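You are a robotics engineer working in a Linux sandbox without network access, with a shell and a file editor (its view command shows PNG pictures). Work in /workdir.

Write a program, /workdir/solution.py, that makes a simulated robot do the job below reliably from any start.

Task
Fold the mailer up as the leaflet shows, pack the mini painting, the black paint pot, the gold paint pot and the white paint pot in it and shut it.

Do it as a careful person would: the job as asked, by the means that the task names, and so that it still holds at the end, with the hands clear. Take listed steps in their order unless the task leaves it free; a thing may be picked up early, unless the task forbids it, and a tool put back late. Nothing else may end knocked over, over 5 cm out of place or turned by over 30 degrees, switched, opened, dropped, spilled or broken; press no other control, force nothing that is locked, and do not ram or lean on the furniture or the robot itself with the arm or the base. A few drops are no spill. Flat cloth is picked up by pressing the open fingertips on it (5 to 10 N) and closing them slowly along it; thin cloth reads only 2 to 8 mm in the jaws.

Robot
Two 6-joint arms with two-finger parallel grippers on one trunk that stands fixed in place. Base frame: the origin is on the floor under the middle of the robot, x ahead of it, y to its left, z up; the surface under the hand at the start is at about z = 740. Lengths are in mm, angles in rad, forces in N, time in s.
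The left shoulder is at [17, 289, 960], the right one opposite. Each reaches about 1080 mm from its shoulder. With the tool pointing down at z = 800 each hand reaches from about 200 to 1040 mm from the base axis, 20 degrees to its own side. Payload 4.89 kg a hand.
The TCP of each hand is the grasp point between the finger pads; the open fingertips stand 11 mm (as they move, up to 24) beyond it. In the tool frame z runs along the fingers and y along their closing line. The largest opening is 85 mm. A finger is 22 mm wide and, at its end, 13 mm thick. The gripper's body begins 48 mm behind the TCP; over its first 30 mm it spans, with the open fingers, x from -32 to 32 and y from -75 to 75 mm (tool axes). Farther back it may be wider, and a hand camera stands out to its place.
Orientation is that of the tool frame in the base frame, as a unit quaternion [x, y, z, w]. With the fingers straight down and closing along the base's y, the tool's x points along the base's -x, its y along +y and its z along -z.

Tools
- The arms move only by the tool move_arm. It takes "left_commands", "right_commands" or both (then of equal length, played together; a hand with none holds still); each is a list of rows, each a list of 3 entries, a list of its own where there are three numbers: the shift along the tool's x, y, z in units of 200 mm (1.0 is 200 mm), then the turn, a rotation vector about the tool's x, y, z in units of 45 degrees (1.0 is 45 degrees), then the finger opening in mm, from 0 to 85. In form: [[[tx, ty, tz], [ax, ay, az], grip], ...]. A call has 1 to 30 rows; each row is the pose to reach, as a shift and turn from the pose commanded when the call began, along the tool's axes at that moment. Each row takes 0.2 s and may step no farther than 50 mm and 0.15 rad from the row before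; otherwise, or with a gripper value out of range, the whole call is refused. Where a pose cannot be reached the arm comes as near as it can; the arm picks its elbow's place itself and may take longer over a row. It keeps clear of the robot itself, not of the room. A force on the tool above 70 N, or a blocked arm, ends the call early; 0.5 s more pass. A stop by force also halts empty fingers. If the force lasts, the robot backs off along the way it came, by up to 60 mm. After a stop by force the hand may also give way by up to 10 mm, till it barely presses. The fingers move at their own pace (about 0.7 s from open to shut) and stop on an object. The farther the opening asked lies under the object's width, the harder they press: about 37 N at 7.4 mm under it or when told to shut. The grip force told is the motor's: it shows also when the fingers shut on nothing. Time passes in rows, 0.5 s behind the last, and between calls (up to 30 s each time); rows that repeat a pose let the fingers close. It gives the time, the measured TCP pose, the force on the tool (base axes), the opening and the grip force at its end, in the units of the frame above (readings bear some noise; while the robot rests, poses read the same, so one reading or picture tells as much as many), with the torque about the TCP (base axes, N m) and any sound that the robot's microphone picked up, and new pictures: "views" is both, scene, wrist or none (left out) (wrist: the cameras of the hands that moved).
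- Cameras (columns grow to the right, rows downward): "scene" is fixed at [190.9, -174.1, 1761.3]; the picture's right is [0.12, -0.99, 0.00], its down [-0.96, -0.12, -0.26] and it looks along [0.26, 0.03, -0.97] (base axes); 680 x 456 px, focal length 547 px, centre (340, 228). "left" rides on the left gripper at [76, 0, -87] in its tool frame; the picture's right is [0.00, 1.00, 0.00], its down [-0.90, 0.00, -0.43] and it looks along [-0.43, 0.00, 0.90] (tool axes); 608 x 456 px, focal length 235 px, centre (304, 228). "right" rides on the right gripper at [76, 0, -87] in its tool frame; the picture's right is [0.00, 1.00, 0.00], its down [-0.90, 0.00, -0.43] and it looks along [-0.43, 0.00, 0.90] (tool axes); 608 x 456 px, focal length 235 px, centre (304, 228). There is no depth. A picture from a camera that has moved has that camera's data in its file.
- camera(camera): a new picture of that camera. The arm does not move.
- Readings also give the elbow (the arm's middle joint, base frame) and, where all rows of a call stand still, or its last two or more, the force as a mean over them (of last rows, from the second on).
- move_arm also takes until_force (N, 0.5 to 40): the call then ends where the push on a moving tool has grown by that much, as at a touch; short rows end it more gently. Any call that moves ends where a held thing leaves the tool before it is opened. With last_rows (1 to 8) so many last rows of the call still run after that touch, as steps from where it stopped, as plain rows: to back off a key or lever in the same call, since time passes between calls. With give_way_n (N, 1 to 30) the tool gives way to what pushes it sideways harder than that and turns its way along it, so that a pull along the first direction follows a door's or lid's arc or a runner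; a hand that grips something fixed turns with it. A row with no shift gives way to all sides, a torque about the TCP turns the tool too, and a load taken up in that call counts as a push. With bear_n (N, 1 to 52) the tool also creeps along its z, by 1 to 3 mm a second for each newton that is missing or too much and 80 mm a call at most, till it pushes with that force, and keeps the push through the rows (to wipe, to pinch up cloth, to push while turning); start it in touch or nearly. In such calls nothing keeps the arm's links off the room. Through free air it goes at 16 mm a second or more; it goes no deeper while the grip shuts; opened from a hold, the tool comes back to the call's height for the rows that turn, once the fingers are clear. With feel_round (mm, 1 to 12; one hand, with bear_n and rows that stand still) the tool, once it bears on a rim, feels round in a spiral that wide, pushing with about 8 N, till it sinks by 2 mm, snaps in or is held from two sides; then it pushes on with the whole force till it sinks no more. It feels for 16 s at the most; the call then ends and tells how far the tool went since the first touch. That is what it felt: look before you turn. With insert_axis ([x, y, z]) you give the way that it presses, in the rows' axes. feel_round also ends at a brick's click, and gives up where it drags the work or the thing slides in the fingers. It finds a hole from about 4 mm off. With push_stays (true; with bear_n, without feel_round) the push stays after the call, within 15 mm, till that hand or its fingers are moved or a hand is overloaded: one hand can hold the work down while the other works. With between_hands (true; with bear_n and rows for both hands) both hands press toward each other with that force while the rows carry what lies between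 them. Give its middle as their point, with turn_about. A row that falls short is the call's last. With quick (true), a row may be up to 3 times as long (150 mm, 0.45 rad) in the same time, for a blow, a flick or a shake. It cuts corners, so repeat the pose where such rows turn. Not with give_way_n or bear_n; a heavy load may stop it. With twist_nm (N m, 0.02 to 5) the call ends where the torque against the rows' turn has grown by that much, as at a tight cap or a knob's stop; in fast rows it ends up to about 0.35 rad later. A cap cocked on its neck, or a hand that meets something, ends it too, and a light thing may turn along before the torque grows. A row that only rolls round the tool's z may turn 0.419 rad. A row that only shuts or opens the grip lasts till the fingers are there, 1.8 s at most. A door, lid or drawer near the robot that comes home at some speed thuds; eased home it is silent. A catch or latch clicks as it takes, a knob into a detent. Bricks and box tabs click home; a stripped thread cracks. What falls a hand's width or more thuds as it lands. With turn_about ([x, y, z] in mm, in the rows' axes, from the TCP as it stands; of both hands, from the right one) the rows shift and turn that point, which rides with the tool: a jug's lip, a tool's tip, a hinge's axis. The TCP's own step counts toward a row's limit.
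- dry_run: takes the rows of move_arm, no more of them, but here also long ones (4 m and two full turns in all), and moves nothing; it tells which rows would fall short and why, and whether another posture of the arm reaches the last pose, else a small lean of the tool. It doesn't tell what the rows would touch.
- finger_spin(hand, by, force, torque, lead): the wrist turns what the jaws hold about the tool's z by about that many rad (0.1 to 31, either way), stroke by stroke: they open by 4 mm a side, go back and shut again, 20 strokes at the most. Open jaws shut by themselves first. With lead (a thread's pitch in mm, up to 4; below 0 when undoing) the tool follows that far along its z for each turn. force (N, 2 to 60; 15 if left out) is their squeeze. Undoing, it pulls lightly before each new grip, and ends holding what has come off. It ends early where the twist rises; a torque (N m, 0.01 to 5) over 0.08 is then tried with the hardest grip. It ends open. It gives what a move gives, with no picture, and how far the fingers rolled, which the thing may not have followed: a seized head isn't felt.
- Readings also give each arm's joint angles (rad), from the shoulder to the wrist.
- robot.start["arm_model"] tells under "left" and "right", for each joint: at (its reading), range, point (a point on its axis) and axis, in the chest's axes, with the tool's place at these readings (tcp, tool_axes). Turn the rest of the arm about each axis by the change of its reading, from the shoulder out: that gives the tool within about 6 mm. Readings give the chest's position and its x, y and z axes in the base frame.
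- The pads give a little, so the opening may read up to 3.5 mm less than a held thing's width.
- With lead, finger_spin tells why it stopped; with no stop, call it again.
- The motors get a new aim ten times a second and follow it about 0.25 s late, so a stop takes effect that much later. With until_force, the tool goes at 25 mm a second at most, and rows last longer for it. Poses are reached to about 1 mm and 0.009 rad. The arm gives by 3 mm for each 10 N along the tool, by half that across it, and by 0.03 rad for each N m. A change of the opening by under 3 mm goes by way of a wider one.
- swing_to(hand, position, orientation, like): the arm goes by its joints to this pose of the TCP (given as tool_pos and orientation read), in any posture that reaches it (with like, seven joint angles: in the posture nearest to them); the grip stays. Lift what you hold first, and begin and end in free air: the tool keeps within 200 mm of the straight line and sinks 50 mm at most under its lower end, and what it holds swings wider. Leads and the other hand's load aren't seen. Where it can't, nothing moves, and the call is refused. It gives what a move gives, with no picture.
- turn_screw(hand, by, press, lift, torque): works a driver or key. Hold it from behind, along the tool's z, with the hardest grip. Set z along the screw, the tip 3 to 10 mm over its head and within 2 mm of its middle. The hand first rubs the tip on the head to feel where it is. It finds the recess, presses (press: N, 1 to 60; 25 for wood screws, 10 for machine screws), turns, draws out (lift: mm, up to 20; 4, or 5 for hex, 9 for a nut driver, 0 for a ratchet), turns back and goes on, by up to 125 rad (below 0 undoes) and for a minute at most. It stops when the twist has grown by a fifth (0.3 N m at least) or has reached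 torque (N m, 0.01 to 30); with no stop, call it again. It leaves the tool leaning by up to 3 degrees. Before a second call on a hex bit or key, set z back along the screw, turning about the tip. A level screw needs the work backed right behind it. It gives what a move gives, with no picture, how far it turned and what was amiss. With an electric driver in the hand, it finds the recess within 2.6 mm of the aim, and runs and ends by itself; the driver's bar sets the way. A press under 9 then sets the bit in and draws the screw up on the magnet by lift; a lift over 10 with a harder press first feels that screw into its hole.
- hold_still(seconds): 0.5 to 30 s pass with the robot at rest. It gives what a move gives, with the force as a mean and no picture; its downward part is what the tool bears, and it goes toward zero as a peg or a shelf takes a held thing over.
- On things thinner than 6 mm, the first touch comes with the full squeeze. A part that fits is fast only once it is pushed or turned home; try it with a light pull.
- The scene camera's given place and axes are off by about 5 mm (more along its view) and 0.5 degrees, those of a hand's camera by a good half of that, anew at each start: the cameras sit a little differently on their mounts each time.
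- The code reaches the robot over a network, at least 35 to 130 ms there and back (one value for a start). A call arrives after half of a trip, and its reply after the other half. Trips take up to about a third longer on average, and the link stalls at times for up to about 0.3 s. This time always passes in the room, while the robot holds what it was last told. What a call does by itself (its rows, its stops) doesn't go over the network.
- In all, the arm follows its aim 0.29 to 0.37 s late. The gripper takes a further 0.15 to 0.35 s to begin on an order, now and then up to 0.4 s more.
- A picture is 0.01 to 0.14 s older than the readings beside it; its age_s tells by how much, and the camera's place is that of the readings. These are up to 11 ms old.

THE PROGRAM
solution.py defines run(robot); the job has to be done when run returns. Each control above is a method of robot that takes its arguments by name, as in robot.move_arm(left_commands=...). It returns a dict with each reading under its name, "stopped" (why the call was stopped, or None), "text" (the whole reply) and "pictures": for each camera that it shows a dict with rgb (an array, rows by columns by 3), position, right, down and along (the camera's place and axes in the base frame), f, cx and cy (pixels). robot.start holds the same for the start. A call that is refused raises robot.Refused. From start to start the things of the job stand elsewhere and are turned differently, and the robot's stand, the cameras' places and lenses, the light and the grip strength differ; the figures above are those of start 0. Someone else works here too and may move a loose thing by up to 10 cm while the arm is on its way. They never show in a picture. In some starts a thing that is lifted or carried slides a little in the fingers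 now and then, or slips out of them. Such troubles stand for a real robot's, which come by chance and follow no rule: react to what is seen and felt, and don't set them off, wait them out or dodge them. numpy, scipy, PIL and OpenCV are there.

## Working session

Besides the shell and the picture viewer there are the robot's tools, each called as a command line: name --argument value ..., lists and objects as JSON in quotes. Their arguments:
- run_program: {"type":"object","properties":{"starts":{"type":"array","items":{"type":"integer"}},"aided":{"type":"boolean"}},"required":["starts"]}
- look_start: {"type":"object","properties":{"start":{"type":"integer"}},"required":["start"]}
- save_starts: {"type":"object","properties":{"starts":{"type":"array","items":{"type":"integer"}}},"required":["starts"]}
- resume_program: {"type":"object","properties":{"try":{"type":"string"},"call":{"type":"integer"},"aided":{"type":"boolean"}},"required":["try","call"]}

Start 0 reads:
clock: 0.0
left_tool_pos: [547.5, 120.3, 1015.2]
left_orientation: [-0.001, 1.0, 0.0, 0.0]
left_wrist_force: [0.5, 0.7, 0.1]
left_wrist_torque: [0.01, 0.01, -0.03]
left_finger_gap: 85.4
left_gripper_force: 0.1
left_joint angles: [0.316, 0.197, 0.0, 1.684, 1.881, 1.571, 0.316]
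left_elbow: [135.2, 389.5, 1375.9]
right_tool_pos: [495.3, -362.5, 983.8]
right_orientation: [0.0, 1.0, 0.0, 0.0]
right_wrist_force: [0.4, -0.3, 0.3]
right_wrist_torque: [-0.02, 0.01, 0.03]
right_finger_gap: 85.2
right_gripper_force: 0.1
right_joint angles: [-0.18, -0.096, 0.0, 2.08, 1.984, 1.571, -0.18]
right_elbow: [19.8, -404.4, 1382.8]
chest position: [0.1, 0.1, 960.1]
chest axes: [[1.0, 0.0004, 0.0], [-0.0004, 1.0, 0.0], [0.0, 0.0, 1.0]]
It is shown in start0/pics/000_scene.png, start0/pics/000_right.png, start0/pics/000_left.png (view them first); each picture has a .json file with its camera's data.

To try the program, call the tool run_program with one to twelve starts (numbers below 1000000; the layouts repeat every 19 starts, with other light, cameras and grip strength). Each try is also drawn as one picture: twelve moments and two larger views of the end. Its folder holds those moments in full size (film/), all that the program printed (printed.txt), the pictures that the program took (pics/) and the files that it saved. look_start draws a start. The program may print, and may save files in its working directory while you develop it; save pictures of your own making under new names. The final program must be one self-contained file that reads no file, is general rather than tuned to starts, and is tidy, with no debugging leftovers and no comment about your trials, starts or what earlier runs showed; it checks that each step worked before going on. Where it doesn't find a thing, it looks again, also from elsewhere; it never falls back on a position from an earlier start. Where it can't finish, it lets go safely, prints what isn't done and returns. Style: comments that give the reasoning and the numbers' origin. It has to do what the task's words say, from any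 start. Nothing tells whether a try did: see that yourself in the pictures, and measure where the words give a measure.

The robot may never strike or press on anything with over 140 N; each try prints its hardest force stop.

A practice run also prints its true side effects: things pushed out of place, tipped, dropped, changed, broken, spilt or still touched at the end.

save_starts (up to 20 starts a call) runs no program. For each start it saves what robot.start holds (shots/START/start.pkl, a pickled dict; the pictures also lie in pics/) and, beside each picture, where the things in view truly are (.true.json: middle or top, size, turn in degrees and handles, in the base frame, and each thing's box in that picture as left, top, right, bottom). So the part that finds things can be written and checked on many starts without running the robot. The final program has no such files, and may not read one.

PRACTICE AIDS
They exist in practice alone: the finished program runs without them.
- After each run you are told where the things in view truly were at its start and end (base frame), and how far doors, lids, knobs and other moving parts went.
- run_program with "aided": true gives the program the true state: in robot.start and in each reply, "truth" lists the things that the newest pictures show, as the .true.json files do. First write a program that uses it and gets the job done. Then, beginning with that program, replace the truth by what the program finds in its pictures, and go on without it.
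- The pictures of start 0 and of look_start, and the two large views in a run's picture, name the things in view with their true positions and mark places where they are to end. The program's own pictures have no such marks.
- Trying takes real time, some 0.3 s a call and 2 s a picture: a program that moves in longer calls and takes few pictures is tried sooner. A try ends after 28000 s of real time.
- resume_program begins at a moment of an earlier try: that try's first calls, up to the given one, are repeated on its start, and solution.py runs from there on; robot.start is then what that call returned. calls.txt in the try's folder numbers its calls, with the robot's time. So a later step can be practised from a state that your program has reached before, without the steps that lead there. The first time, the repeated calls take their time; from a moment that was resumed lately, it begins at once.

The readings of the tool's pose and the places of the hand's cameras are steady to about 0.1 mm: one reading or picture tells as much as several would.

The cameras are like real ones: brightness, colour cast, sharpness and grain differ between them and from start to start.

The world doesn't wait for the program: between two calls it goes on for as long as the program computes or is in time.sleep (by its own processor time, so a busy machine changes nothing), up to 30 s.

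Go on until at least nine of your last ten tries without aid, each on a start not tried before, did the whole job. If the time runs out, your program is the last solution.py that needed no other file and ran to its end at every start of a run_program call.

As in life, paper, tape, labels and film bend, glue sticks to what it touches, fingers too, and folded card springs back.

```bash
cd /workdir; ls -laR . | head -50; cat start0/pics/*.json; nproc; free -g; python3 -V
```

```text
.:
total 16
drwxr-xr-x  4 agent agent 4096 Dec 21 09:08 .
drwxr-xr-x 22 root  root  4096 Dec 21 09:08 ..
drwxr-xr-x  2 agent agent 4096 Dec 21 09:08 pics
drwxr-xr-x  3 agent agent 4096 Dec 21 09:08 start0

./pics:
total 8
drwxr-xr-x 2 agent agent 4096 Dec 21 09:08 .
drwxr-xr-x 4 agent agent 4096 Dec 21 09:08 ..

./start0:
total 12
drwxr-xr-x 3 agent agent 4096 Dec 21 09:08 .
drwxr-xr-x 4 agent agent 4096 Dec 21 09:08 ..
drwxr-xr-x 2 agent agent 4096 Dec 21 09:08 pics

./start0/pics:
total 1152
drwxr-xr-x 2 agent agent   4096 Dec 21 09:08 .
drwxr-xr-x 3 agent agent   4096 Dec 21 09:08 ..
-rw-r--r-- 1 agent agent    194 Jan  1  1970 000_left.json
-rw-r--r-- 1 agent agent 355869 Jan  1  1970 000_left.png
-rw-r--r-- 1 agent agent    192 Jan  1  1970 000_right.json
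-rw-r--r-- 1 agent agent 347796 Jan  1  1970 000_right.png
-rw-r--r-- 1 agent agent    197 Jan  1  1970 000_scene.json
-rw-r--r-- 1 agent agent 452646 Jan  1  1970 000_scene.png
{"position": [470.7, 120.9, 1102.3], "right": [-0.0013, 1.0, -0.0008], "down": [0.9027, 0.0015, 0.4302], "along": [0.4302, -0.0002, -0.9027], "f": 234.8, "cx": 304.0, "cy": 228.0, "age_s": 0.04}{"position": [419.2, -361.8, 1070.5], "right": [-0.0008, 1.0, -0.0005], "down": [0.9029, 0.0009, 0.43], "along": [0.43, -0.0002, -0.9029], "f": 234.8, "cx": 304.0, "cy": 228.0, "age_s": 0.035}{"position": [190.9, -174.1, 1761.3], "right": [0.1198, -0.9928, 0.0], "down": [-0.9585, -0.1157, -0.2606], "along": [0.2587, 0.0312, -0.9655], "f": 547.3, "cx": 340.0, "cy": 228.0, "age_s": 0.099}2
               total        used        free      shared  buff/cache   available
Mem:               3           0           3           0           0           3
Swap:              0           0           0
Python 3.13.15
```

View /workdir/start0/pics/000_scene.png

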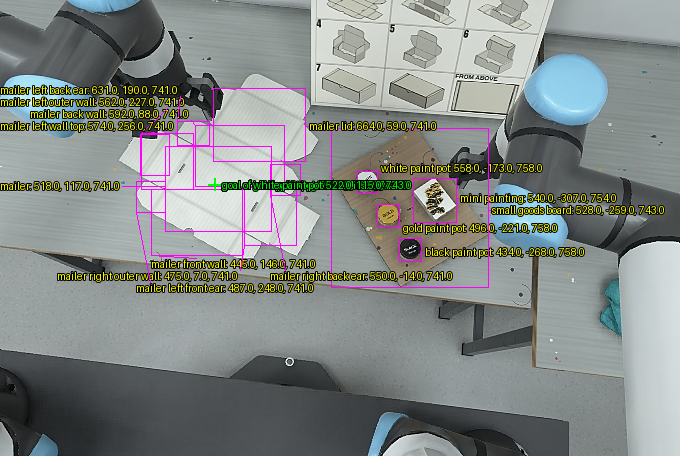

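View /workdir/start0/pics/000_right.png

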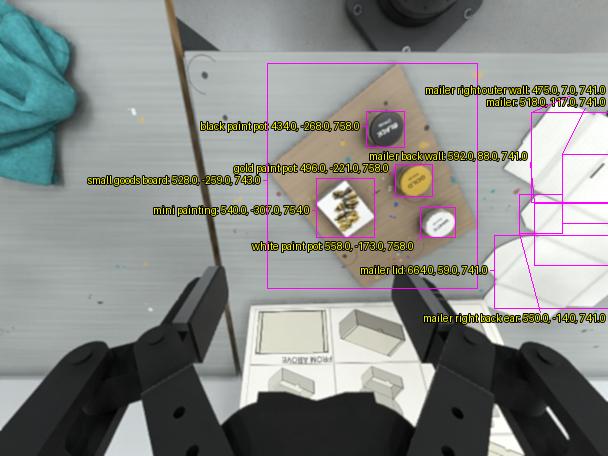

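View /workdir/start0/pics/000_left.png

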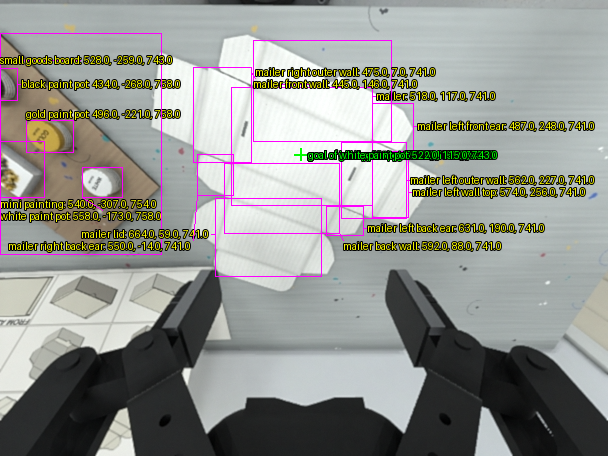

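save_starts --starts '[0,1,2,3,4,5,6,7,8,9,10,11,12,13,14,15,16,17,18]'

```text
shots/0: start.pkl, pics/000_scene.true.json, pics/000_right.true.json, pics/000_left.true.json
shots/1: start.pkl, pics/000_scene.true.json, pics/000_right.true.json, pics/000_left.true.json
shots/2: start.pkl, pics/000_scene.true.json, pics/000_right.true.json, pics/000_left.true.json
shots/3: start.pkl, pics/000_scene.true.json, pics/000_right.true.json, pics/000_left.true.json
shots/4: start.pkl, pics/000_scene.true.json, pics/000_right.true.json, pics/000_left.true.json
shots/5: start.pkl, pics/000_scene.true.json, pics/000_right.true.json, pics/000_left.true.json
shots/6: start.pkl, pics/000_scene.true.json, pics/000_right.true.json, pics/000_left.true.json
shots/7: start.pkl, pics/000_scene.true.json, pics/000_right.true.json, pics/000_left.true.json
shots/8: start.pkl, pics/000_scene.true.json, pics/000_right.true.json, pics/000_left.true.json
shots/9: start.pkl, pics/000_scene.true.json, pics/000_right.true.json, pics/000_left.true.json
shots/10: start.pkl, pics/000_scene.true.json, pics/000_right.true.json, pics/000_left.true.json
shots/11: start.pkl, pics/000_scene.true.json, pics/000_right.true.json, pics/000_left.true.json
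shots/12: start.pkl, pics/000_scene.true.json, pics/000_right.true.json, pics/000_left.true.json
shots/13: start.pkl, pics/000_scene.true.json, pics/000_right.true.json, pics/000_left.true.json
shots/14: start.pkl, pics/000_scene.true.json, pics/000_right.true.json, pics/000_left.true.json
shots/15: start.pkl, pics/000_scene.true.json, pics/000_right.true.json, pics/000_left.true.json
shots/16: start.pkl, pics/000_scene.true.json, pics/000_right.true.json, pics/000_left.true.json
shots/17: start.pkl, pics/000_scene.true.json, pics/000_right.true.json, pics/000_left.true.json
shots/18: start.pkl, pics/000_scene.true.json, pics/000_right.true.json, pics/000_left.true.json
```

```bash
cd /workdir; ls -R shots/0; python3 -c "
import json,pickle
for c in ['scene','left','right']:
    d=json.load(open(f'shots/0/pics/000_{c}.true.json'))
    print(c)
    for x in (d if isinstance(d,list) else d.items()): print(' ',x)
s=pickle.load(open('shots/0/start.pkl','rb'))
for k,v in s.items():
    if k!='pictures': print(k,':',v)
"
```

```text
shots/0:
pics
start.pkl

shots/0/pics:
000_left.json
000_left.png
000_left.true.json
000_right.json
000_right.png
000_right.true.json
000_scene.json
000_scene.png
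000_scene.true.json
scene
  ('time_s', 0.0)
  ('things', [{'name': 'mailer', 'centre': [518.0, 117.0, 741.0], 'size': [181.0, 103.0, 3.0], 'yaw': -112.0, 'tilt': 0, 'foot_top_z': [740.0, 743.0], 'box': [165, 146, 271, 231]}, {'name': 'mini painting', 'centre': [540.0, -307.0, 754.0], 'size': [50.0, 70.0, 17.0], 'yaw': -49.0, 'tilt': 0, 'foot_top_z': [746.0, 763.0], 'box': [413, 178, 456, 222]}, {'name': 'mailer inside', 'top': [522.0, 115.0, 743.0], 'size': [137.0, 76.0], 'yaw': -112.0}, {'name': 'black paint pot', 'centre': [434.0, -268.0, 758.0], 'size': [40.0, 40.0, 24.0], 'yaw': -61.0, 'tilt': 0, 'foot_top_z': [746.0, 769.0], 'box': [399, 238, 421, 261]}, {'name': 'gold paint pot', 'centre': [496.0, -221.0, 758.0], 'size': [40.0, 40.0, 24.0], 'yaw': -52.0, 'tilt': 0, 'foot_top_z': [746.0, 769.0], 'box': [377, 204, 399, 226]}, {'name': 'white paint pot', 'centre': [558.0, -173.0, 758.0], 'size': [40.0, 40.0, 24.0], 'yaw': -43.0, 'tilt': 0, 'foot_top_z': [746.0, 769.0], 'box': [357, 171, 377, 193]}, {'name': 'small goods board', 'centre': [528.0, -259.0, 743.0], 'size': [200.0, 260.0, 6.0], 'yaw': -53.0, 'tilt': 0, 'foot_top_z': [740.0, 746.0], 'box': [331, 128, 488, 287]}, {'name': 'mailer back wall', 'centre': [592.0, 88.0, 741.0], 'moves': 'turns', 'axis': [-0.37, -0.93, 0.0], 'pivot': [566.0, 98.0, 741.0], 'now': -0.0, 'shut_open': [90.0, 0.0], 'box': [195, 125, 284, 186]}, {'name': 'mailer front wall', 'centre': [445.0, 146.0, 741.0], 'moves': 'turns', 'axis': [0.37, 0.93, 0.0], 'pivot': [471.0, 136.0, 741.0], 'now': 0.0, 'shut_open': [90.0, 0.0], 'box': [151, 189, 242, 255]}, {'name': 'mailer left outer wall', 'centre': [562.0, 227.0, 741.0], 'moves': 'turns', 'axis': [0.93, -0.37, 0.0], 'pivot': [552.0, 201.0, 741.0], 'now': -0.0, 'shut_open': [90.0, 0.0], 'box':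 [141, 133, 193, 189]}, {'name': 'mailer left back ear', 'centre': [631.0, 190.0, 741.0], 'handles': [[634.0, 207.0, 741.0]], 'moves': 'turns', 'axis': [0.93, -0.37, 0.0], 'pivot': [625.0, 168.0, 741.0], 'now': 0.0, 'shut_open': [90.0, 0.0], 'box': [177, 121, 209, 145]}, {'name': 'mailer lid', 'centre': [664.0, 59.0, 741.0], 'moves': 'turns', 'axis': [-0.37, -0.93, 0.0], 'pivot': [617.0, 77.0, 741.0], 'now': -0.0, 'shut_open': [90.0, 0.0], 'box': [213, 88, 305, 161]}, {'name': 'mailer right back ear', 'centre': [550.0, -14.0, 741.0], 'handles': [[540.0, -28.0, 741.0]], 'moves': 'turns', 'axis': [-0.93, 0.37, 0.0], 'pivot': [560.0, 6.0, 741.0], 'now': 0.0, 'shut_open': [90.0, 0.0], 'box': [270, 164, 300, 195]}, {'name': 'mailer right outer wall', 'centre': [475.0, 7.0, 741.0], 'moves': 'turns', 'axis': [-0.93, 0.37, 0.0], 'pivot': [485.0, 32.0, 741.0], 'now': -0.0, 'shut_open': [90.0, 0.0], 'box': [244, 187, 296, 245]}, {'name': 'mailer left wall top', 'centre': [574.0, 256.0, 741.0], 'moves': 'turns', 'axis': [0.93, -0.37, 0.0], 'pivot': [572.0, 252.0, 741.0], 'now': -0.0, 'shut_open': [90.0, 0.0], 'box': [140, 134, 169, 175]}, {'name': 'mailer left front ear', 'centre': [487.0, 248.0, 741.0], 'handles': [[497.0, 262.0, 741.0]], 'moves': 'turns', 'axis': [0.93, -0.37, 0.0], 'pivot': [477.0, 227.0, 741.0], 'now': -0.0, 'shut_open': [90.0, 0.0], 'box': [136, 181, 165, 212]}])
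left
  ('time_s', 0.0)
  ('things', [{'name': 'mailer', 'centre': [518.0, 117.0, 741.0], 'size': [181.0, 103.0, 3.0], 'yaw': -112.0, 'tilt': 0, 'foot_top_z': [740.0, 743.0], 'box': [231, 87, 372, 205]}, {'name': 'mini painting', 'centre': [540.0, -307.0, 754.0], 'size': [50.0, 70.0, 17.0], 'yaw': -49.0, 'tilt': 0, 'foot_top_z': [746.0, 763.0], 'box': [0, 141, 44, 197]}, {'name': 'mailer inside', 'top': [522.0, 115.0, 743.0], 'size': [137.0, 76.0], 'yaw': -112.0}, {'name': 'black paint pot', 'centre': [434.0, -268.0, 758.0], 'size': [40.0, 40.0, 24.0], 'yaw': -61.0, 'tilt': 0, 'foot_top_z': [746.0, 769.0], 'box': [0, 68, 17, 100]}, {'name': 'gold paint pot', 'centre': [496.0, -221.0, 758.0], 'size': [40.0, 40.0, 24.0], 'yaw': -52.0, 'tilt': 0, 'foot_top_z': [746.0, 769.0], 'box': [26, 120, 73, 152]}, {'name': 'white paint pot', 'centre': [558.0, -173.0, 758.0], 'size': [40.0, 40.0, 24.0], 'yaw': -43.0, 'tilt': 0, 'foot_top_z': [746.0, 769.0], 'box': [82, 167, 122, 197]}, {'name': 'small goods board', 'centre': [528.0, -259.0, 743.0], 'size': [200.0, 260.0, 6.0], 'yaw': -53.0, 'tilt': 0, 'foot_top_z': [740.0, 746.0], 'box': [0, 33, 161, 254]}, {'name': 'mailer back wall', 'centre': [592.0, 88.0, 741.0], 'moves': 'turns', 'axis': [-0.37, -0.93, 0.0], 'pivot': [566.0, 98.0, 741.0], 'now': -0.0, 'shut_open': [90.0, 0.0], 'box': [224, 163, 339, 233]}, {'name': 'mailer front wall', 'centre': [445.0, 146.0, 741.0], 'moves': 'turns', 'axis': [0.37, 0.93, 0.0], 'pivot': [471.0, 136.0, 741.0], 'now': 0.0, 'shut_open': [90.0, 0.0], 'box': [253, 40, 391, 141]}, {'name': 'mailer left outer wall', 'centre': [562.0, 227.0, 741.0], 'moves': 'turns', 'axis': [0.93, -0.37, 0.0], 'pivot': [552.0, 201.0, 741.0], 'now': -0.0, 'shut_open': [90.0, 0.0], 'box': [341, 142, 406, 218]}, {'name': 'mailer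 left back ear', 'centre': [631.0, 190.0, 741.0], 'handles': [[634.0, 207.0, 741.0]], 'moves': 'turns', 'axis': [0.93, -0.37, 0.0], 'pivot': [625.0, 168.0, 741.0], 'now': 0.0, 'shut_open': [90.0, 0.0], 'box': [326, 206, 363, 235]}, {'name': 'mailer lid', 'centre': [664.0, 59.0, 741.0], 'moves': 'turns', 'axis': [-0.37, -0.93, 0.0], 'pivot': [617.0, 77.0, 741.0], 'now': -0.0, 'shut_open': [90.0, 0.0], 'box': [215, 198, 321, 276]}, {'name': 'mailer right back ear', 'centre': [550.0, -14.0, 741.0], 'handles': [[540.0, -28.0, 741.0]], 'moves': 'turns', 'axis': [-0.93, 0.37, 0.0], 'pivot': [560.0, 6.0, 741.0], 'now': 0.0, 'shut_open': [90.0, 0.0], 'box': [197, 154, 233, 195]}, {'name': 'mailer right outer wall', 'centre': [475.0, 7.0, 741.0], 'moves': 'turns', 'axis': [-0.93, 0.37, 0.0], 'pivot': [485.0, 32.0, 741.0], 'now': -0.0, 'shut_open': [90.0, 0.0], 'box': [193, 67, 251, 162]}, {'name': 'mailer left wall top', 'centre': [574.0, 256.0, 741.0], 'moves': 'turns', 'axis': [0.93, -0.37, 0.0], 'pivot': [572.0, 252.0, 741.0], 'now': -0.0, 'shut_open': [90.0, 0.0], 'box': [372, 159, 408, 217]}, {'name': 'mailer left front ear', 'centre': [487.0, 248.0, 741.0], 'handles': [[497.0, 262.0, 741.0]], 'moves': 'turns', 'axis': [0.93, -0.37, 0.0], 'pivot': [477.0, 227.0, 741.0], 'now': -0.0, 'shut_open': [90.0, 0.0], 'box': [372, 103, 413, 151]}])
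right
  ('time_s', 0.0)
  ('things', [{'name': 'mailer', 'centre': [518.0, 117.0, 741.0], 'size': [181.0, 103.0, 3.0], 'yaw': -112.0, 'tilt': 0, 'foot_top_z': [740.0, 743.0], 'box': [562, 154, 608, 223]}, {'name': 'mini painting', 'centre': [540.0, -307.0, 754.0], 'size': [50.0, 70.0, 17.0], 'yaw': -49.0, 'tilt': 0, 'foot_top_z': [746.0, 763.0], 'box': [316, 178, 374, 237]}, {'name': 'mailer inside', 'top': [522.0, 115.0, 743.0], 'size': [137.0, 76.0], 'yaw': -112.0}, {'name': 'black paint pot', 'centre': [434.0, -268.0, 758.0], 'size': [40.0, 40.0, 24.0], 'yaw': -61.0, 'tilt': 0, 'foot_top_z': [746.0, 769.0], 'box': [366, 111, 404, 147]}, {'name': 'gold paint pot', 'centre': [496.0, -221.0, 758.0], 'size': [40.0, 40.0, 24.0], 'yaw': -52.0, 'tilt': 0, 'foot_top_z': [746.0, 769.0], 'box': [395, 164, 432, 196]}, {'name': 'white paint pot', 'centre': [558.0, -173.0, 758.0], 'size': [40.0, 40.0, 24.0], 'yaw': -43.0, 'tilt': 0, 'foot_top_z': [746.0, 769.0], 'box': [420, 207, 455, 237]}, {'name': 'small goods board', 'centre': [528.0, -259.0, 743.0], 'size': [200.0, 260.0, 6.0], 'yaw': -53.0, 'tilt': 0, 'foot_top_z': [740.0, 746.0], 'box': [267, 63, 477, 288]}, {'name': 'mailer back wall', 'centre': [592.0, 88.0, 741.0], 'moves': 'turns', 'axis': [-0.37, -0.93, 0.0], 'pivot': [566.0, 98.0, 741.0], 'now': -0.0, 'shut_open': [90.0, 0.0], 'box': [534, 203, 608, 265]}, {'name': 'mailer front wall', 'centre': [445.0, 146.0, 741.0], 'moves': 'turns', 'axis': [0.37, 0.93, 0.0], 'pivot': [471.0, 136.0, 741.0], 'now': 0.0, 'shut_open': [90.0, 0.0]}, {'name': 'mailer left outer wall', 'centre': [562.0, 227.0, 741.0], 'moves': 'turns', 'axis': [0.93, -0.37, 0.0], 'pivot': [552.0, 201.0, 741.0], 'now': -0.0, 'shut_open': [90.0, 0.0]}, {'name': 'mailer left back ear', 'centre': [631.0, 190.0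, 741.0], 'handles': [[634.0, 207.0, 741.0]], 'moves': 'turns', 'axis': [0.93, -0.37, 0.0], 'pivot': [625.0, 168.0, 741.0], 'now': 0.0, 'shut_open': [90.0, 0.0]}, {'name': 'mailer lid', 'centre': [664.0, 59.0, 741.0], 'moves': 'turns', 'axis': [-0.37, -0.93, 0.0], 'pivot': [617.0, 77.0, 741.0], 'now': -0.0, 'shut_open': [90.0, 0.0], 'box': [494, 235, 608, 308]}, {'name': 'mailer right back ear', 'centre': [550.0, -14.0, 741.0], 'handles': [[540.0, -28.0, 741.0]], 'moves': 'turns', 'axis': [-0.93, 0.37, 0.0], 'pivot': [560.0, 6.0, 741.0], 'now': 0.0, 'shut_open': [90.0, 0.0], 'box': [519, 194, 562, 233]}, {'name': 'mailer right outer wall', 'centre': [475.0, 7.0, 741.0], 'moves': 'turns', 'axis': [-0.93, 0.37, 0.0], 'pivot': [485.0, 32.0, 741.0], 'now': -0.0, 'shut_open': [90.0, 0.0], 'box': [531, 112, 608, 202]}, {'name': 'mailer left wall top', 'centre': [574.0, 256.0, 741.0], 'moves': 'turns', 'axis': [0.93, -0.37, 0.0], 'pivot': [572.0, 252.0, 741.0], 'now': -0.0, 'shut_open': [90.0, 0.0]}, {'name': 'mailer left front ear', 'centre': [487.0, 248.0, 741.0], 'handles': [[497.0, 262.0, 741.0]], 'moves': 'turns', 'axis': [0.93, -0.37, 0.0], 'pivot': [477.0, 227.0, 741.0], 'now': -0.0, 'shut_open': [90.0, 0.0]}])
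stopped : None
text : clock: 0.0
left_tool_pos: [547.5, 120.3, 1015.2]
left_orientation: [-0.001, 1.0, 0.0, 0.0]
left_wrist_force: [0.5, 0.7, 0.1]
left_wrist_torque: [0.01, 0.01, -0.03]
left_finger_gap: 85.4
left_gripper_force: 0.1
left_joint angles: [0.316, 0.197, 0.0, 1.684, 1.881, 1.571, 0.316]
left_elbow: [135.2, 389.5, 1375.9]
right_tool_pos: [495.3, -362.5, 983.8]
right_orientation: [0.0, 1.0, 0.0, 0.0]
right_wrist_force: [0.4, -0.3, 0.3]
right_wrist_torque: [-0.02, 0.01, 0.03]
right_finger_gap: 85.2
right_gripper_force: 0.1
right_joint angles: [-0.18, -0.096, 0.0, 2.08, 1.984, 1.571, -0.18]
right_elbow: [19.8, -404.4, 1382.8]
chest position: [0.1, 0.1, 960.1]
chest axes: [[1.0, 0.0004, 0.0], [-0.0004, 1.0, 0.0], [0.0, 0.0, 1.0]]
clock : 0.0
left_tool_pos : [547.5, 120.3, 1015.2]
left_orientation : [-0.001, 1.0, 0.0, 0.0]
left_wrist_force : [0.5, 0.7, 0.1]
left_wrist_torque : [0.01, 0.01, -0.03]
left_finger_gap : 85.4
left_gripper_force : 0.1
left_joint angles : [0.316, 0.197, 0.0, 1.684, 1.881, 1.571, 0.316]
left_elbow : [135.2, 389.5, 1375.9]
right_tool_pos : [495.3, -362.5, 983.8]
right_orientation : [0.0, 1.0, 0.0, 0.0]
right_wrist_force : [0.4, -0.3, 0.3]
right_wrist_torque : [-0.02, 0.01, 0.03]
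right_finger_gap : 85.2
right_gripper_force : 0.1
right_joint angles : [-0.18, -0.096, 0.0, 2.08, 1.984, 1.571, -0.18]
right_elbow : [19.8, -404.4, 1382.8]
chest position : [0.1, 0.1, 960.1]
chest axes : [[1.0, 0.0004, 0.0], [-0.0004, 1.0, 0.0], [0.0, 0.0, 1.0]]
arm_model : {'left': {'at': [0.31503, 0.1967, 0.0, 1.68407, 1.88112, 1.57062, 0.31573], 'range': [[-2.96706, 2.96706], [-1.65806, 1.95477], [0.0, 0.0], [0.03491, 2.86234], [-1.15192, 4.76475], [-2.96706, 2.96706], [-3.05433, 3.05433]], 'point': [[60.0, 420.0, 0.0], [17.2, 288.8, 0.0], [17.2, 288.8, 0.0], [136.8, 387.6, 416.8], [491.8, 271.9, 297.2], [452.4, 151.2, 297.2], [547.5, 120.2, 197.3]], 'axis': [[0.0, 0.0, -1.0], [0.3099, 0.9508, 0.0], [0.0, 0.0, 0.0], [0.3099, 0.9508, 0.0], [-0.3099, -0.9508, 0.0], [0.9508, -0.3099, 0.0003], [-0.0002, 0.0003, 1.0]], 'slides': [False, False, False, False, False, False, False], 'tcp': [547.5, 120.1, 55.2], 'tool_axes': [[-1.0, -0.0006, -0.0002], [-0.0006, 1.0, -0.0003], [0.0002, -0.0003, -1.0]]}, 'right': {'at': [-0.17977, -0.09687, 0.0, 2.08061, 1.98374, 1.5708, -0.18012], 'range': [[-2.96706, 2.96706], [-1.65806, 1.95477], [0.0, 0.0], [0.03491, 2.86234], [-1.15192, 4.76475], [-2.96706, 2.96706], [-3.05433, 3.05433]], 'point': [[60.0, -420.0, 0.0], [84.7, -284.2, 0.0], [84.7, -284.2, 0.0], [20.8, -405.8, 423.0], [374.1, -470.0, 265.7], [396.8, -345.0, 265.7], [495.2, -362.9, 165.7]], 'axis': [[0.0, 0.0, 1.0], [0.1788, 0.9839, 0.0], [0.0, 0.0, 0.0], [0.1788, 0.9839, 0.0], [-0.1788, -0.9839, 0.0], [-0.9839, 0.1788, 0.0], [0.0, 0.0, -1.0]], 'slides': [False, False, False, False, False, False, False], 'tcp': [495.2, -362.9, 23.7], 'tool_axes': [[-1.0, -0.0003, 0.0], [-0.0003, 1.0, 0.0], [0.0, 0.0, -1.0]]}}
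```

View /workdir/shots/0/pics/000_scene.png

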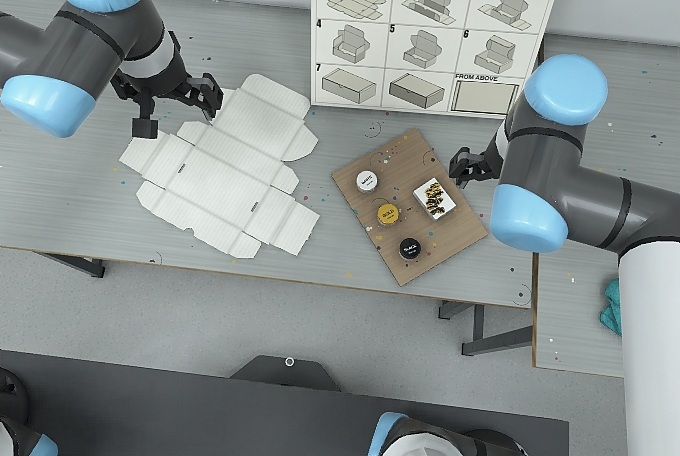

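```bash
cd /workdir; mkdir -p tmp; python3 -c "
from PIL import Image, ImageDraw
import json
for part in range(2):
    ids=list(range(19))[part*10:(part+1)*10]
    W=Image.new('RGB',(680*3,340*4))
    for k,i in enumerate(ids):
        im=Image.open(f'shots/{i}/pics/000_scene.png').crop((0,0,680,340))
        ImageDraw.Draw(im).text((5,5),str(i),fill='red')
        W.paste(im,((k%3)*680,(k//3)*340))
    W.save(f'tmp/all{part}.png')
for i in range(19):
    d=json.load(open(f'shots/{i}/pics/000_scene.true.json'))['things']
    print(i,[(t['name'][:12],t.get('centre'),t.get('size'),t.get('yaw')) for t in d if 'moves' not in t])
"
```

```text
0 [('mailer', [518.0, 117.0, 741.0], [181.0, 103.0, 3.0], -112.0), ('mini paintin', [540.0, -307.0, 754.0], [50.0, 70.0, 17.0], -49.0), ('mailer insid', None, [137.0, 76.0], -112.0), ('black paint ', [434.0, -268.0, 758.0], [40.0, 40.0, 24.0], -61.0), ('gold paint p', [496.0, -221.0, 758.0], [40.0, 40.0, 24.0], -52.0), ('white paint ', [558.0, -173.0, 758.0], [40.0, 40.0, 24.0], -43.0), ('small goods ', [528.0, -259.0, 743.0], [200.0, 260.0, 6.0], -53.0)]
1 [('mailer', [579.0, 161.0, 741.0], [181.0, 103.0, 3.0], -60.0), ('mini paintin', [497.0, -165.0, 754.0], [50.0, 70.0, 17.0], -7.0), ('mailer insid', None, [137.0, 76.0], -60.0), ('black paint ', [392.0, -206.0, 758.0], [40.0, 40.0, 24.0], -19.0), ('gold paint p', [407.0, -129.0, 758.0], [40.0, 40.0, 24.0], -10.0), ('white paint ', [422.0, -53.0, 758.0], [40.0, 40.0, 24.0], -1.0), ('mailer leafl', [727.0, -283.0, 873.0], [420.0, 193.0, 265.0], -84.0)]
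2 [('mailer', [474.0, 134.0, 741.0], [181.0, 103.0, 3.0], -70.0), ('mini paintin', [570.0, -275.0, 754.0], [50.0, 70.0, 17.0], -71.0), ('mailer insid', None, [137.0, 76.0], -70.0), ('black paint ', [488.0, -198.0, 758.0], [40.0, 40.0, 24.0], -83.0), ('gold paint p', [564.0, -179.0, 758.0], [40.0, 40.0, 24.0], -74.0), ('white paint ', [639.0, -159.0, 758.0], [40.0, 40.0, 24.0], -65.0), ('small goods ', [578.0, -227.0, 743.0], [200.0, 260.0, 6.0], -75.0)]
3 [('mailer', [463.0, 204.0, 741.0], [181.0, 103.0, 3.0], -80.0), ('mini paintin', [501.0, -254.0, 754.0], [50.0, 70.0, 17.0], -53.0), ('mailer insid', None, [137.0, 76.0], -80.0), ('black paint ', [398.0, -208.0, 758.0], [40.0, 40.0, 24.0], -65.0), ('gold paint p', [464.0, -165.0, 758.0], [40.0, 40.0, 24.0], -56.0), ('white paint ', [529.0, -122.0, 758.0], [40.0, 40.0, 24.0], -47.0)]
4 [('mailer', [423.0, 306.0, 741.0], [181.0, 103.0, 3.0], -108.0), ('mini paintin', [483.0, -173.0, 754.0], [50.0, 70.0, 17.0], 169.0), ('mailer insid', None, [137.0, 76.0], -108.0), ('black paint ', [590.0, -139.0, 758.0], [40.0, 40.0, 24.0], 157.0), ('gold paint p', [570.0, -215.0, 758.0], [40.0, 40.0, 24.0], 166.0), ('white paint ', [550.0, -290.0, 758.0], [40.0, 40.0, 24.0], 175.0), ('small goods ', [521.0, -204.0, 743.0], [200.0, 260.0, 6.0], 165.0), ('mailer leafl', [788.0, -50.0, 873.0], [420.0, 193.0, 265.0], -92.0)]
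5 [('mailer', [538.0, 280.0, 741.0], [181.0, 103.0, 3.0], -94.0), ('mini paintin', [596.0, -216.0, 754.0], [50.0, 70.0, 17.0], -137.0), ('mailer insid', None, [137.0, 76.0], -94.0), ('black paint ', [633.0, -110.0, 758.0], [40.0, 40.0, 24.0], -149.0), ('gold paint p', [682.0, -171.0, 758.0], [40.0, 40.0, 24.0], -140.0), ('white paint ', [731.0, -232.0, 758.0], [40.0, 40.0, 24.0], -131.0), ('small goods ', [644.0, -204.0, 743.0], [200.0, 260.0, 6.0], -141.0)]
6 [('mailer', [423.0, 220.0, 741.0], [181.0, 103.0, 3.0], -60.0), ('mini paintin', [389.0, -158.0, 754.0], [50.0, 70.0, 17.0], -162.0), ('mailer insid', None, [137.0, 76.0], -60.0), ('black paint ', [468.0, -77.0, 758.0], [40.0, 40.0, 24.0], -174.0), ('gold paint p', [486.0, -153.0, 758.0], [40.0, 40.0, 24.0], -165.0), ('white paint ', [504.0, -229.0, 758.0], [40.0, 40.0, 24.0], -156.0), ('mailer leafl', [753.0, -77.0, 873.0], [420.0, 193.0, 265.0], -84.0)]
7 [('mailer', [456.0, 247.0, 741.0], [181.0, 103.0, 3.0], -58.0), ('mini paintin', [533.0, -238.0, 754.0], [50.0, 70.0, 17.0], -27.0), ('mailer insid', None, [137.0, 76.0], -58.0), ('black paint ', [421.0, -241.0, 758.0], [40.0, 40.0, 24.0], -39.0), ('gold paint p', [461.0, -174.0, 758.0], [40.0, 40.0, 24.0], -30.0), ('white paint ', [501.0, -107.0, 758.0], [40.0, 40.0, 24.0], -21.0), ('mailer leafl', [780.0, -97.0, 873.0], [420.0, 193.0, 265.0], -92.0), ('small goods ', [505.0, -198.0, 743.0], [200.0, 260.0, 6.0], -31.0)]
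8 [('mailer', [447.0, 303.0, 741.0], [181.0, 103.0, 3.0], -114.0), ('mini paintin', [492.0, -113.0, 754.0], [50.0, 70.0, 17.0], -102.0), ('mailer insid', None, [137.0, 76.0], -114.0), ('black paint ', [460.0, -5.0, 758.0], [40.0, 40.0, 24.0], -114.0), ('gold paint p', [535.0, -26.0, 758.0], [40.0, 40.0, 24.0], -105.0), ('white paint ', [610.0, -47.0, 758.0], [40.0, 40.0, 24.0], -96.0), ('small goods ', [523.0, -75.0, 743.0], [200.0, 260.0, 6.0], -106.0), ('mailer leafl', [795.0, -105.0, 873.0], [420.0, 193.0, 265.0], -90.0)]
9 [('mailer', [458.0, 198.0, 741.0], [181.0, 103.0, 3.0], -91.0), ('mini paintin', [491.0, -204.0, 754.0], [50.0, 70.0, 17.0], -130.0), ('mailer insid', None, [137.0, 76.0], -91.0), ('black paint ', [514.0, -94.0, 758.0], [40.0, 40.0, 24.0], -142.0), ('gold paint p', [570.0, -148.0, 758.0], [40.0, 40.0, 24.0], -133.0), ('white paint ', [626.0, -202.0, 758.0], [40.0, 40.0, 24.0], -124.0), ('small goods ', [537.0, -185.0, 743.0], [200.0, 260.0, 6.0], -134.0), ('mailer leafl', [834.0, -101.0, 873.0], [420.0, 193.0, 265.0], -86.0)]
10 [('mailer', [461.0, 171.0, 741.0], [181.0, 103.0, 3.0], -112.0), ('mini paintin', [588.0, -153.0, 754.0], [50.0, 70.0, 17.0], 88.0), ('mailer insid', None, [137.0, 76.0], -112.0), ('black paint ', [638.0, -254.0, 758.0], [40.0, 40.0, 24.0], 76.0), ('gold paint p', [561.0, -246.0, 758.0], [40.0, 40.0, 24.0], 85.0), ('white paint ', [483.0, -238.0, 758.0], [40.0, 40.0, 24.0], 94.0), ('small goods ', [564.0, -196.0, 743.0], [200.0, 260.0, 6.0], 84.0), ('mailer leafl', [831.0, -196.0, 873.0], [420.0, 193.0, 265.0], -87.0)]
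11 [('mailer', [813.0, 201.0, 741.0], [181.0, 103.0, 3.0], -30.0), ('mini paintin', [787.0, -124.0, 754.0], [50.0, 70.0, 17.0], 157.0), ('mailer insid', None, [137.0, 76.0], -30.0), ('black paint ', [899.0, -114.0, 758.0], [40.0, 40.0, 24.0], 145.0), ('gold paint p', [863.0, -184.0, 758.0], [40.0, 40.0, 24.0], 154.0), ('white paint ', [827.0, -253.0, 758.0], [40.0, 40.0, 24.0], 163.0), ('small goods ', [817.0, -162.0, 743.0], [200.0, 260.0, 6.0], 153.0)]
12 [('mailer', [484.0, 292.0, 741.0], [181.0, 103.0, 3.0], -100.0), ('mini paintin', [442.0, -122.0, 754.0], [50.0, 70.0, 17.0], 160.0), ('mailer insid', None, [137.0, 76.0], -100.0), ('black paint ', [554.0, -106.0, 758.0], [40.0, 40.0, 24.0], 148.0), ('gold paint p', [522.0, -177.0, 758.0], [40.0, 40.0, 24.0], 157.0), ('white paint ', [489.0, -248.0, 758.0], [40.0, 40.0, 24.0], 166.0)]
13 [('mailer', [538.0, 237.0, 741.0], [181.0, 103.0, 3.0], -95.0), ('mini paintin', [524.0, -117.0, 754.0], [50.0, 70.0, 17.0], 170.0), ('mailer insid', None, [137.0, 76.0], -95.0), ('black paint ', [631.0, -82.0, 758.0], [40.0, 40.0, 24.0], 158.0), ('gold paint p', [612.0, -157.0, 758.0], [40.0, 40.0, 24.0], 167.0), ('white paint ', [593.0, -233.0, 758.0], [40.0, 40.0, 24.0], 176.0)]
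14 [('mailer', [460.0, 235.0, 741.0], [181.0, 103.0, 3.0], -98.0), ('mini paintin', [484.0, -221.0, 754.0], [50.0, 70.0, 17.0], -65.0), ('mailer insid', None, [137.0, 76.0], -98.0), ('black paint ', [394.0, -153.0, 758.0], [40.0, 40.0, 24.0], -77.0), ('gold paint p', [467.0, -126.0, 758.0], [40.0, 40.0, 24.0], -68.0), ('white paint ', [540.0, -98.0, 758.0], [40.0, 40.0, 24.0], -59.0), ('mailer leafl', [774.0, -95.0, 873.0], [420.0, 193.0, 265.0], -88.0), ('small goods ', [487.0, -172.0, 743.0], [200.0, 260.0, 6.0], -69.0)]
15 [('mailer', [552.0, 179.0, 741.0], [181.0, 103.0, 3.0], 6.0), ('mini paintin', [541.0, -166.0, 754.0], [50.0, 70.0, 17.0], -79.0), ('mailer insid', None, [137.0, 76.0], 6.0), ('black paint ', [470.0, -79.0, 758.0], [40.0, 40.0, 24.0], -91.0), ('gold paint p', [547.0, -69.0, 758.0], [40.0, 40.0, 24.0], -82.0), ('white paint ', [625.0, -60.0, 758.0], [40.0, 40.0, 24.0], -73.0), ('small goods ', [555.0, -119.0, 743.0], [200.0, 260.0, 6.0], -83.0), ('mailer leafl', [841.0, -133.0, 873.0], [420.0, 193.0, 265.0], -90.0)]
16 [('mailer', [602.0, 218.0, 741.0], [181.0, 103.0, 3.0], -67.0), ('mini paintin', [602.0, -194.0, 754.0], [50.0, 70.0, 17.0], 98.0), ('mailer insid', None, [137.0, 76.0], -67.0), ('black paint ', [668.0, -284.0, 758.0], [40.0, 40.0, 24.0], 86.0), ('gold paint p', [590.0, -290.0, 758.0], [40.0, 40.0, 24.0], 95.0), ('white paint ', [512.0, -295.0, 758.0], [40.0, 40.0, 24.0], 104.0), ('small goods ', [585.0, -240.0, 743.0], [200.0, 260.0, 6.0], 94.0)]
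17 [('mailer', [470.0, 204.0, 741.0], [181.0, 103.0, 3.0], -58.0), ('mini paintin', [577.0, -155.0, 754.0], [50.0, 70.0, 17.0], -5.0), ('mailer insid', None, [137.0, 76.0], -58.0), ('black paint ', [474.0, -200.0, 758.0], [40.0, 40.0, 24.0], -17.0), ('gold paint p', [486.0, -123.0, 758.0], [40.0, 40.0, 24.0], -8.0), ('white paint ', [498.0, -46.0, 758.0], [40.0, 40.0, 24.0], 1.0)]
18 [('mailer', [437.0, 237.0, 741.0], [181.0, 103.0, 3.0], -59.0), ('mini paintin', [474.0, -228.0, 754.0], [50.0, 70.0, 17.0], -109.0), ('mailer insid', None, [137.0, 76.0], -59.0), ('black paint ', [455.0, -117.0, 758.0], [40.0, 40.0, 24.0], -121.0), ('gold paint p', [527.0, -147.0, 758.0], [40.0, 40.0, 24.0], -112.0), ('white paint ', [599.0, -177.0, 758.0], [40.0, 40.0, 24.0], -103.0), ('small goods ', [509.0, -194.0, 743.0], [200.0, 260.0, 6.0], -113.0), ('mailer leafl', [782.0, -174.0, 873.0], [420.0, 193.0, 265.0], -91.0)]
```

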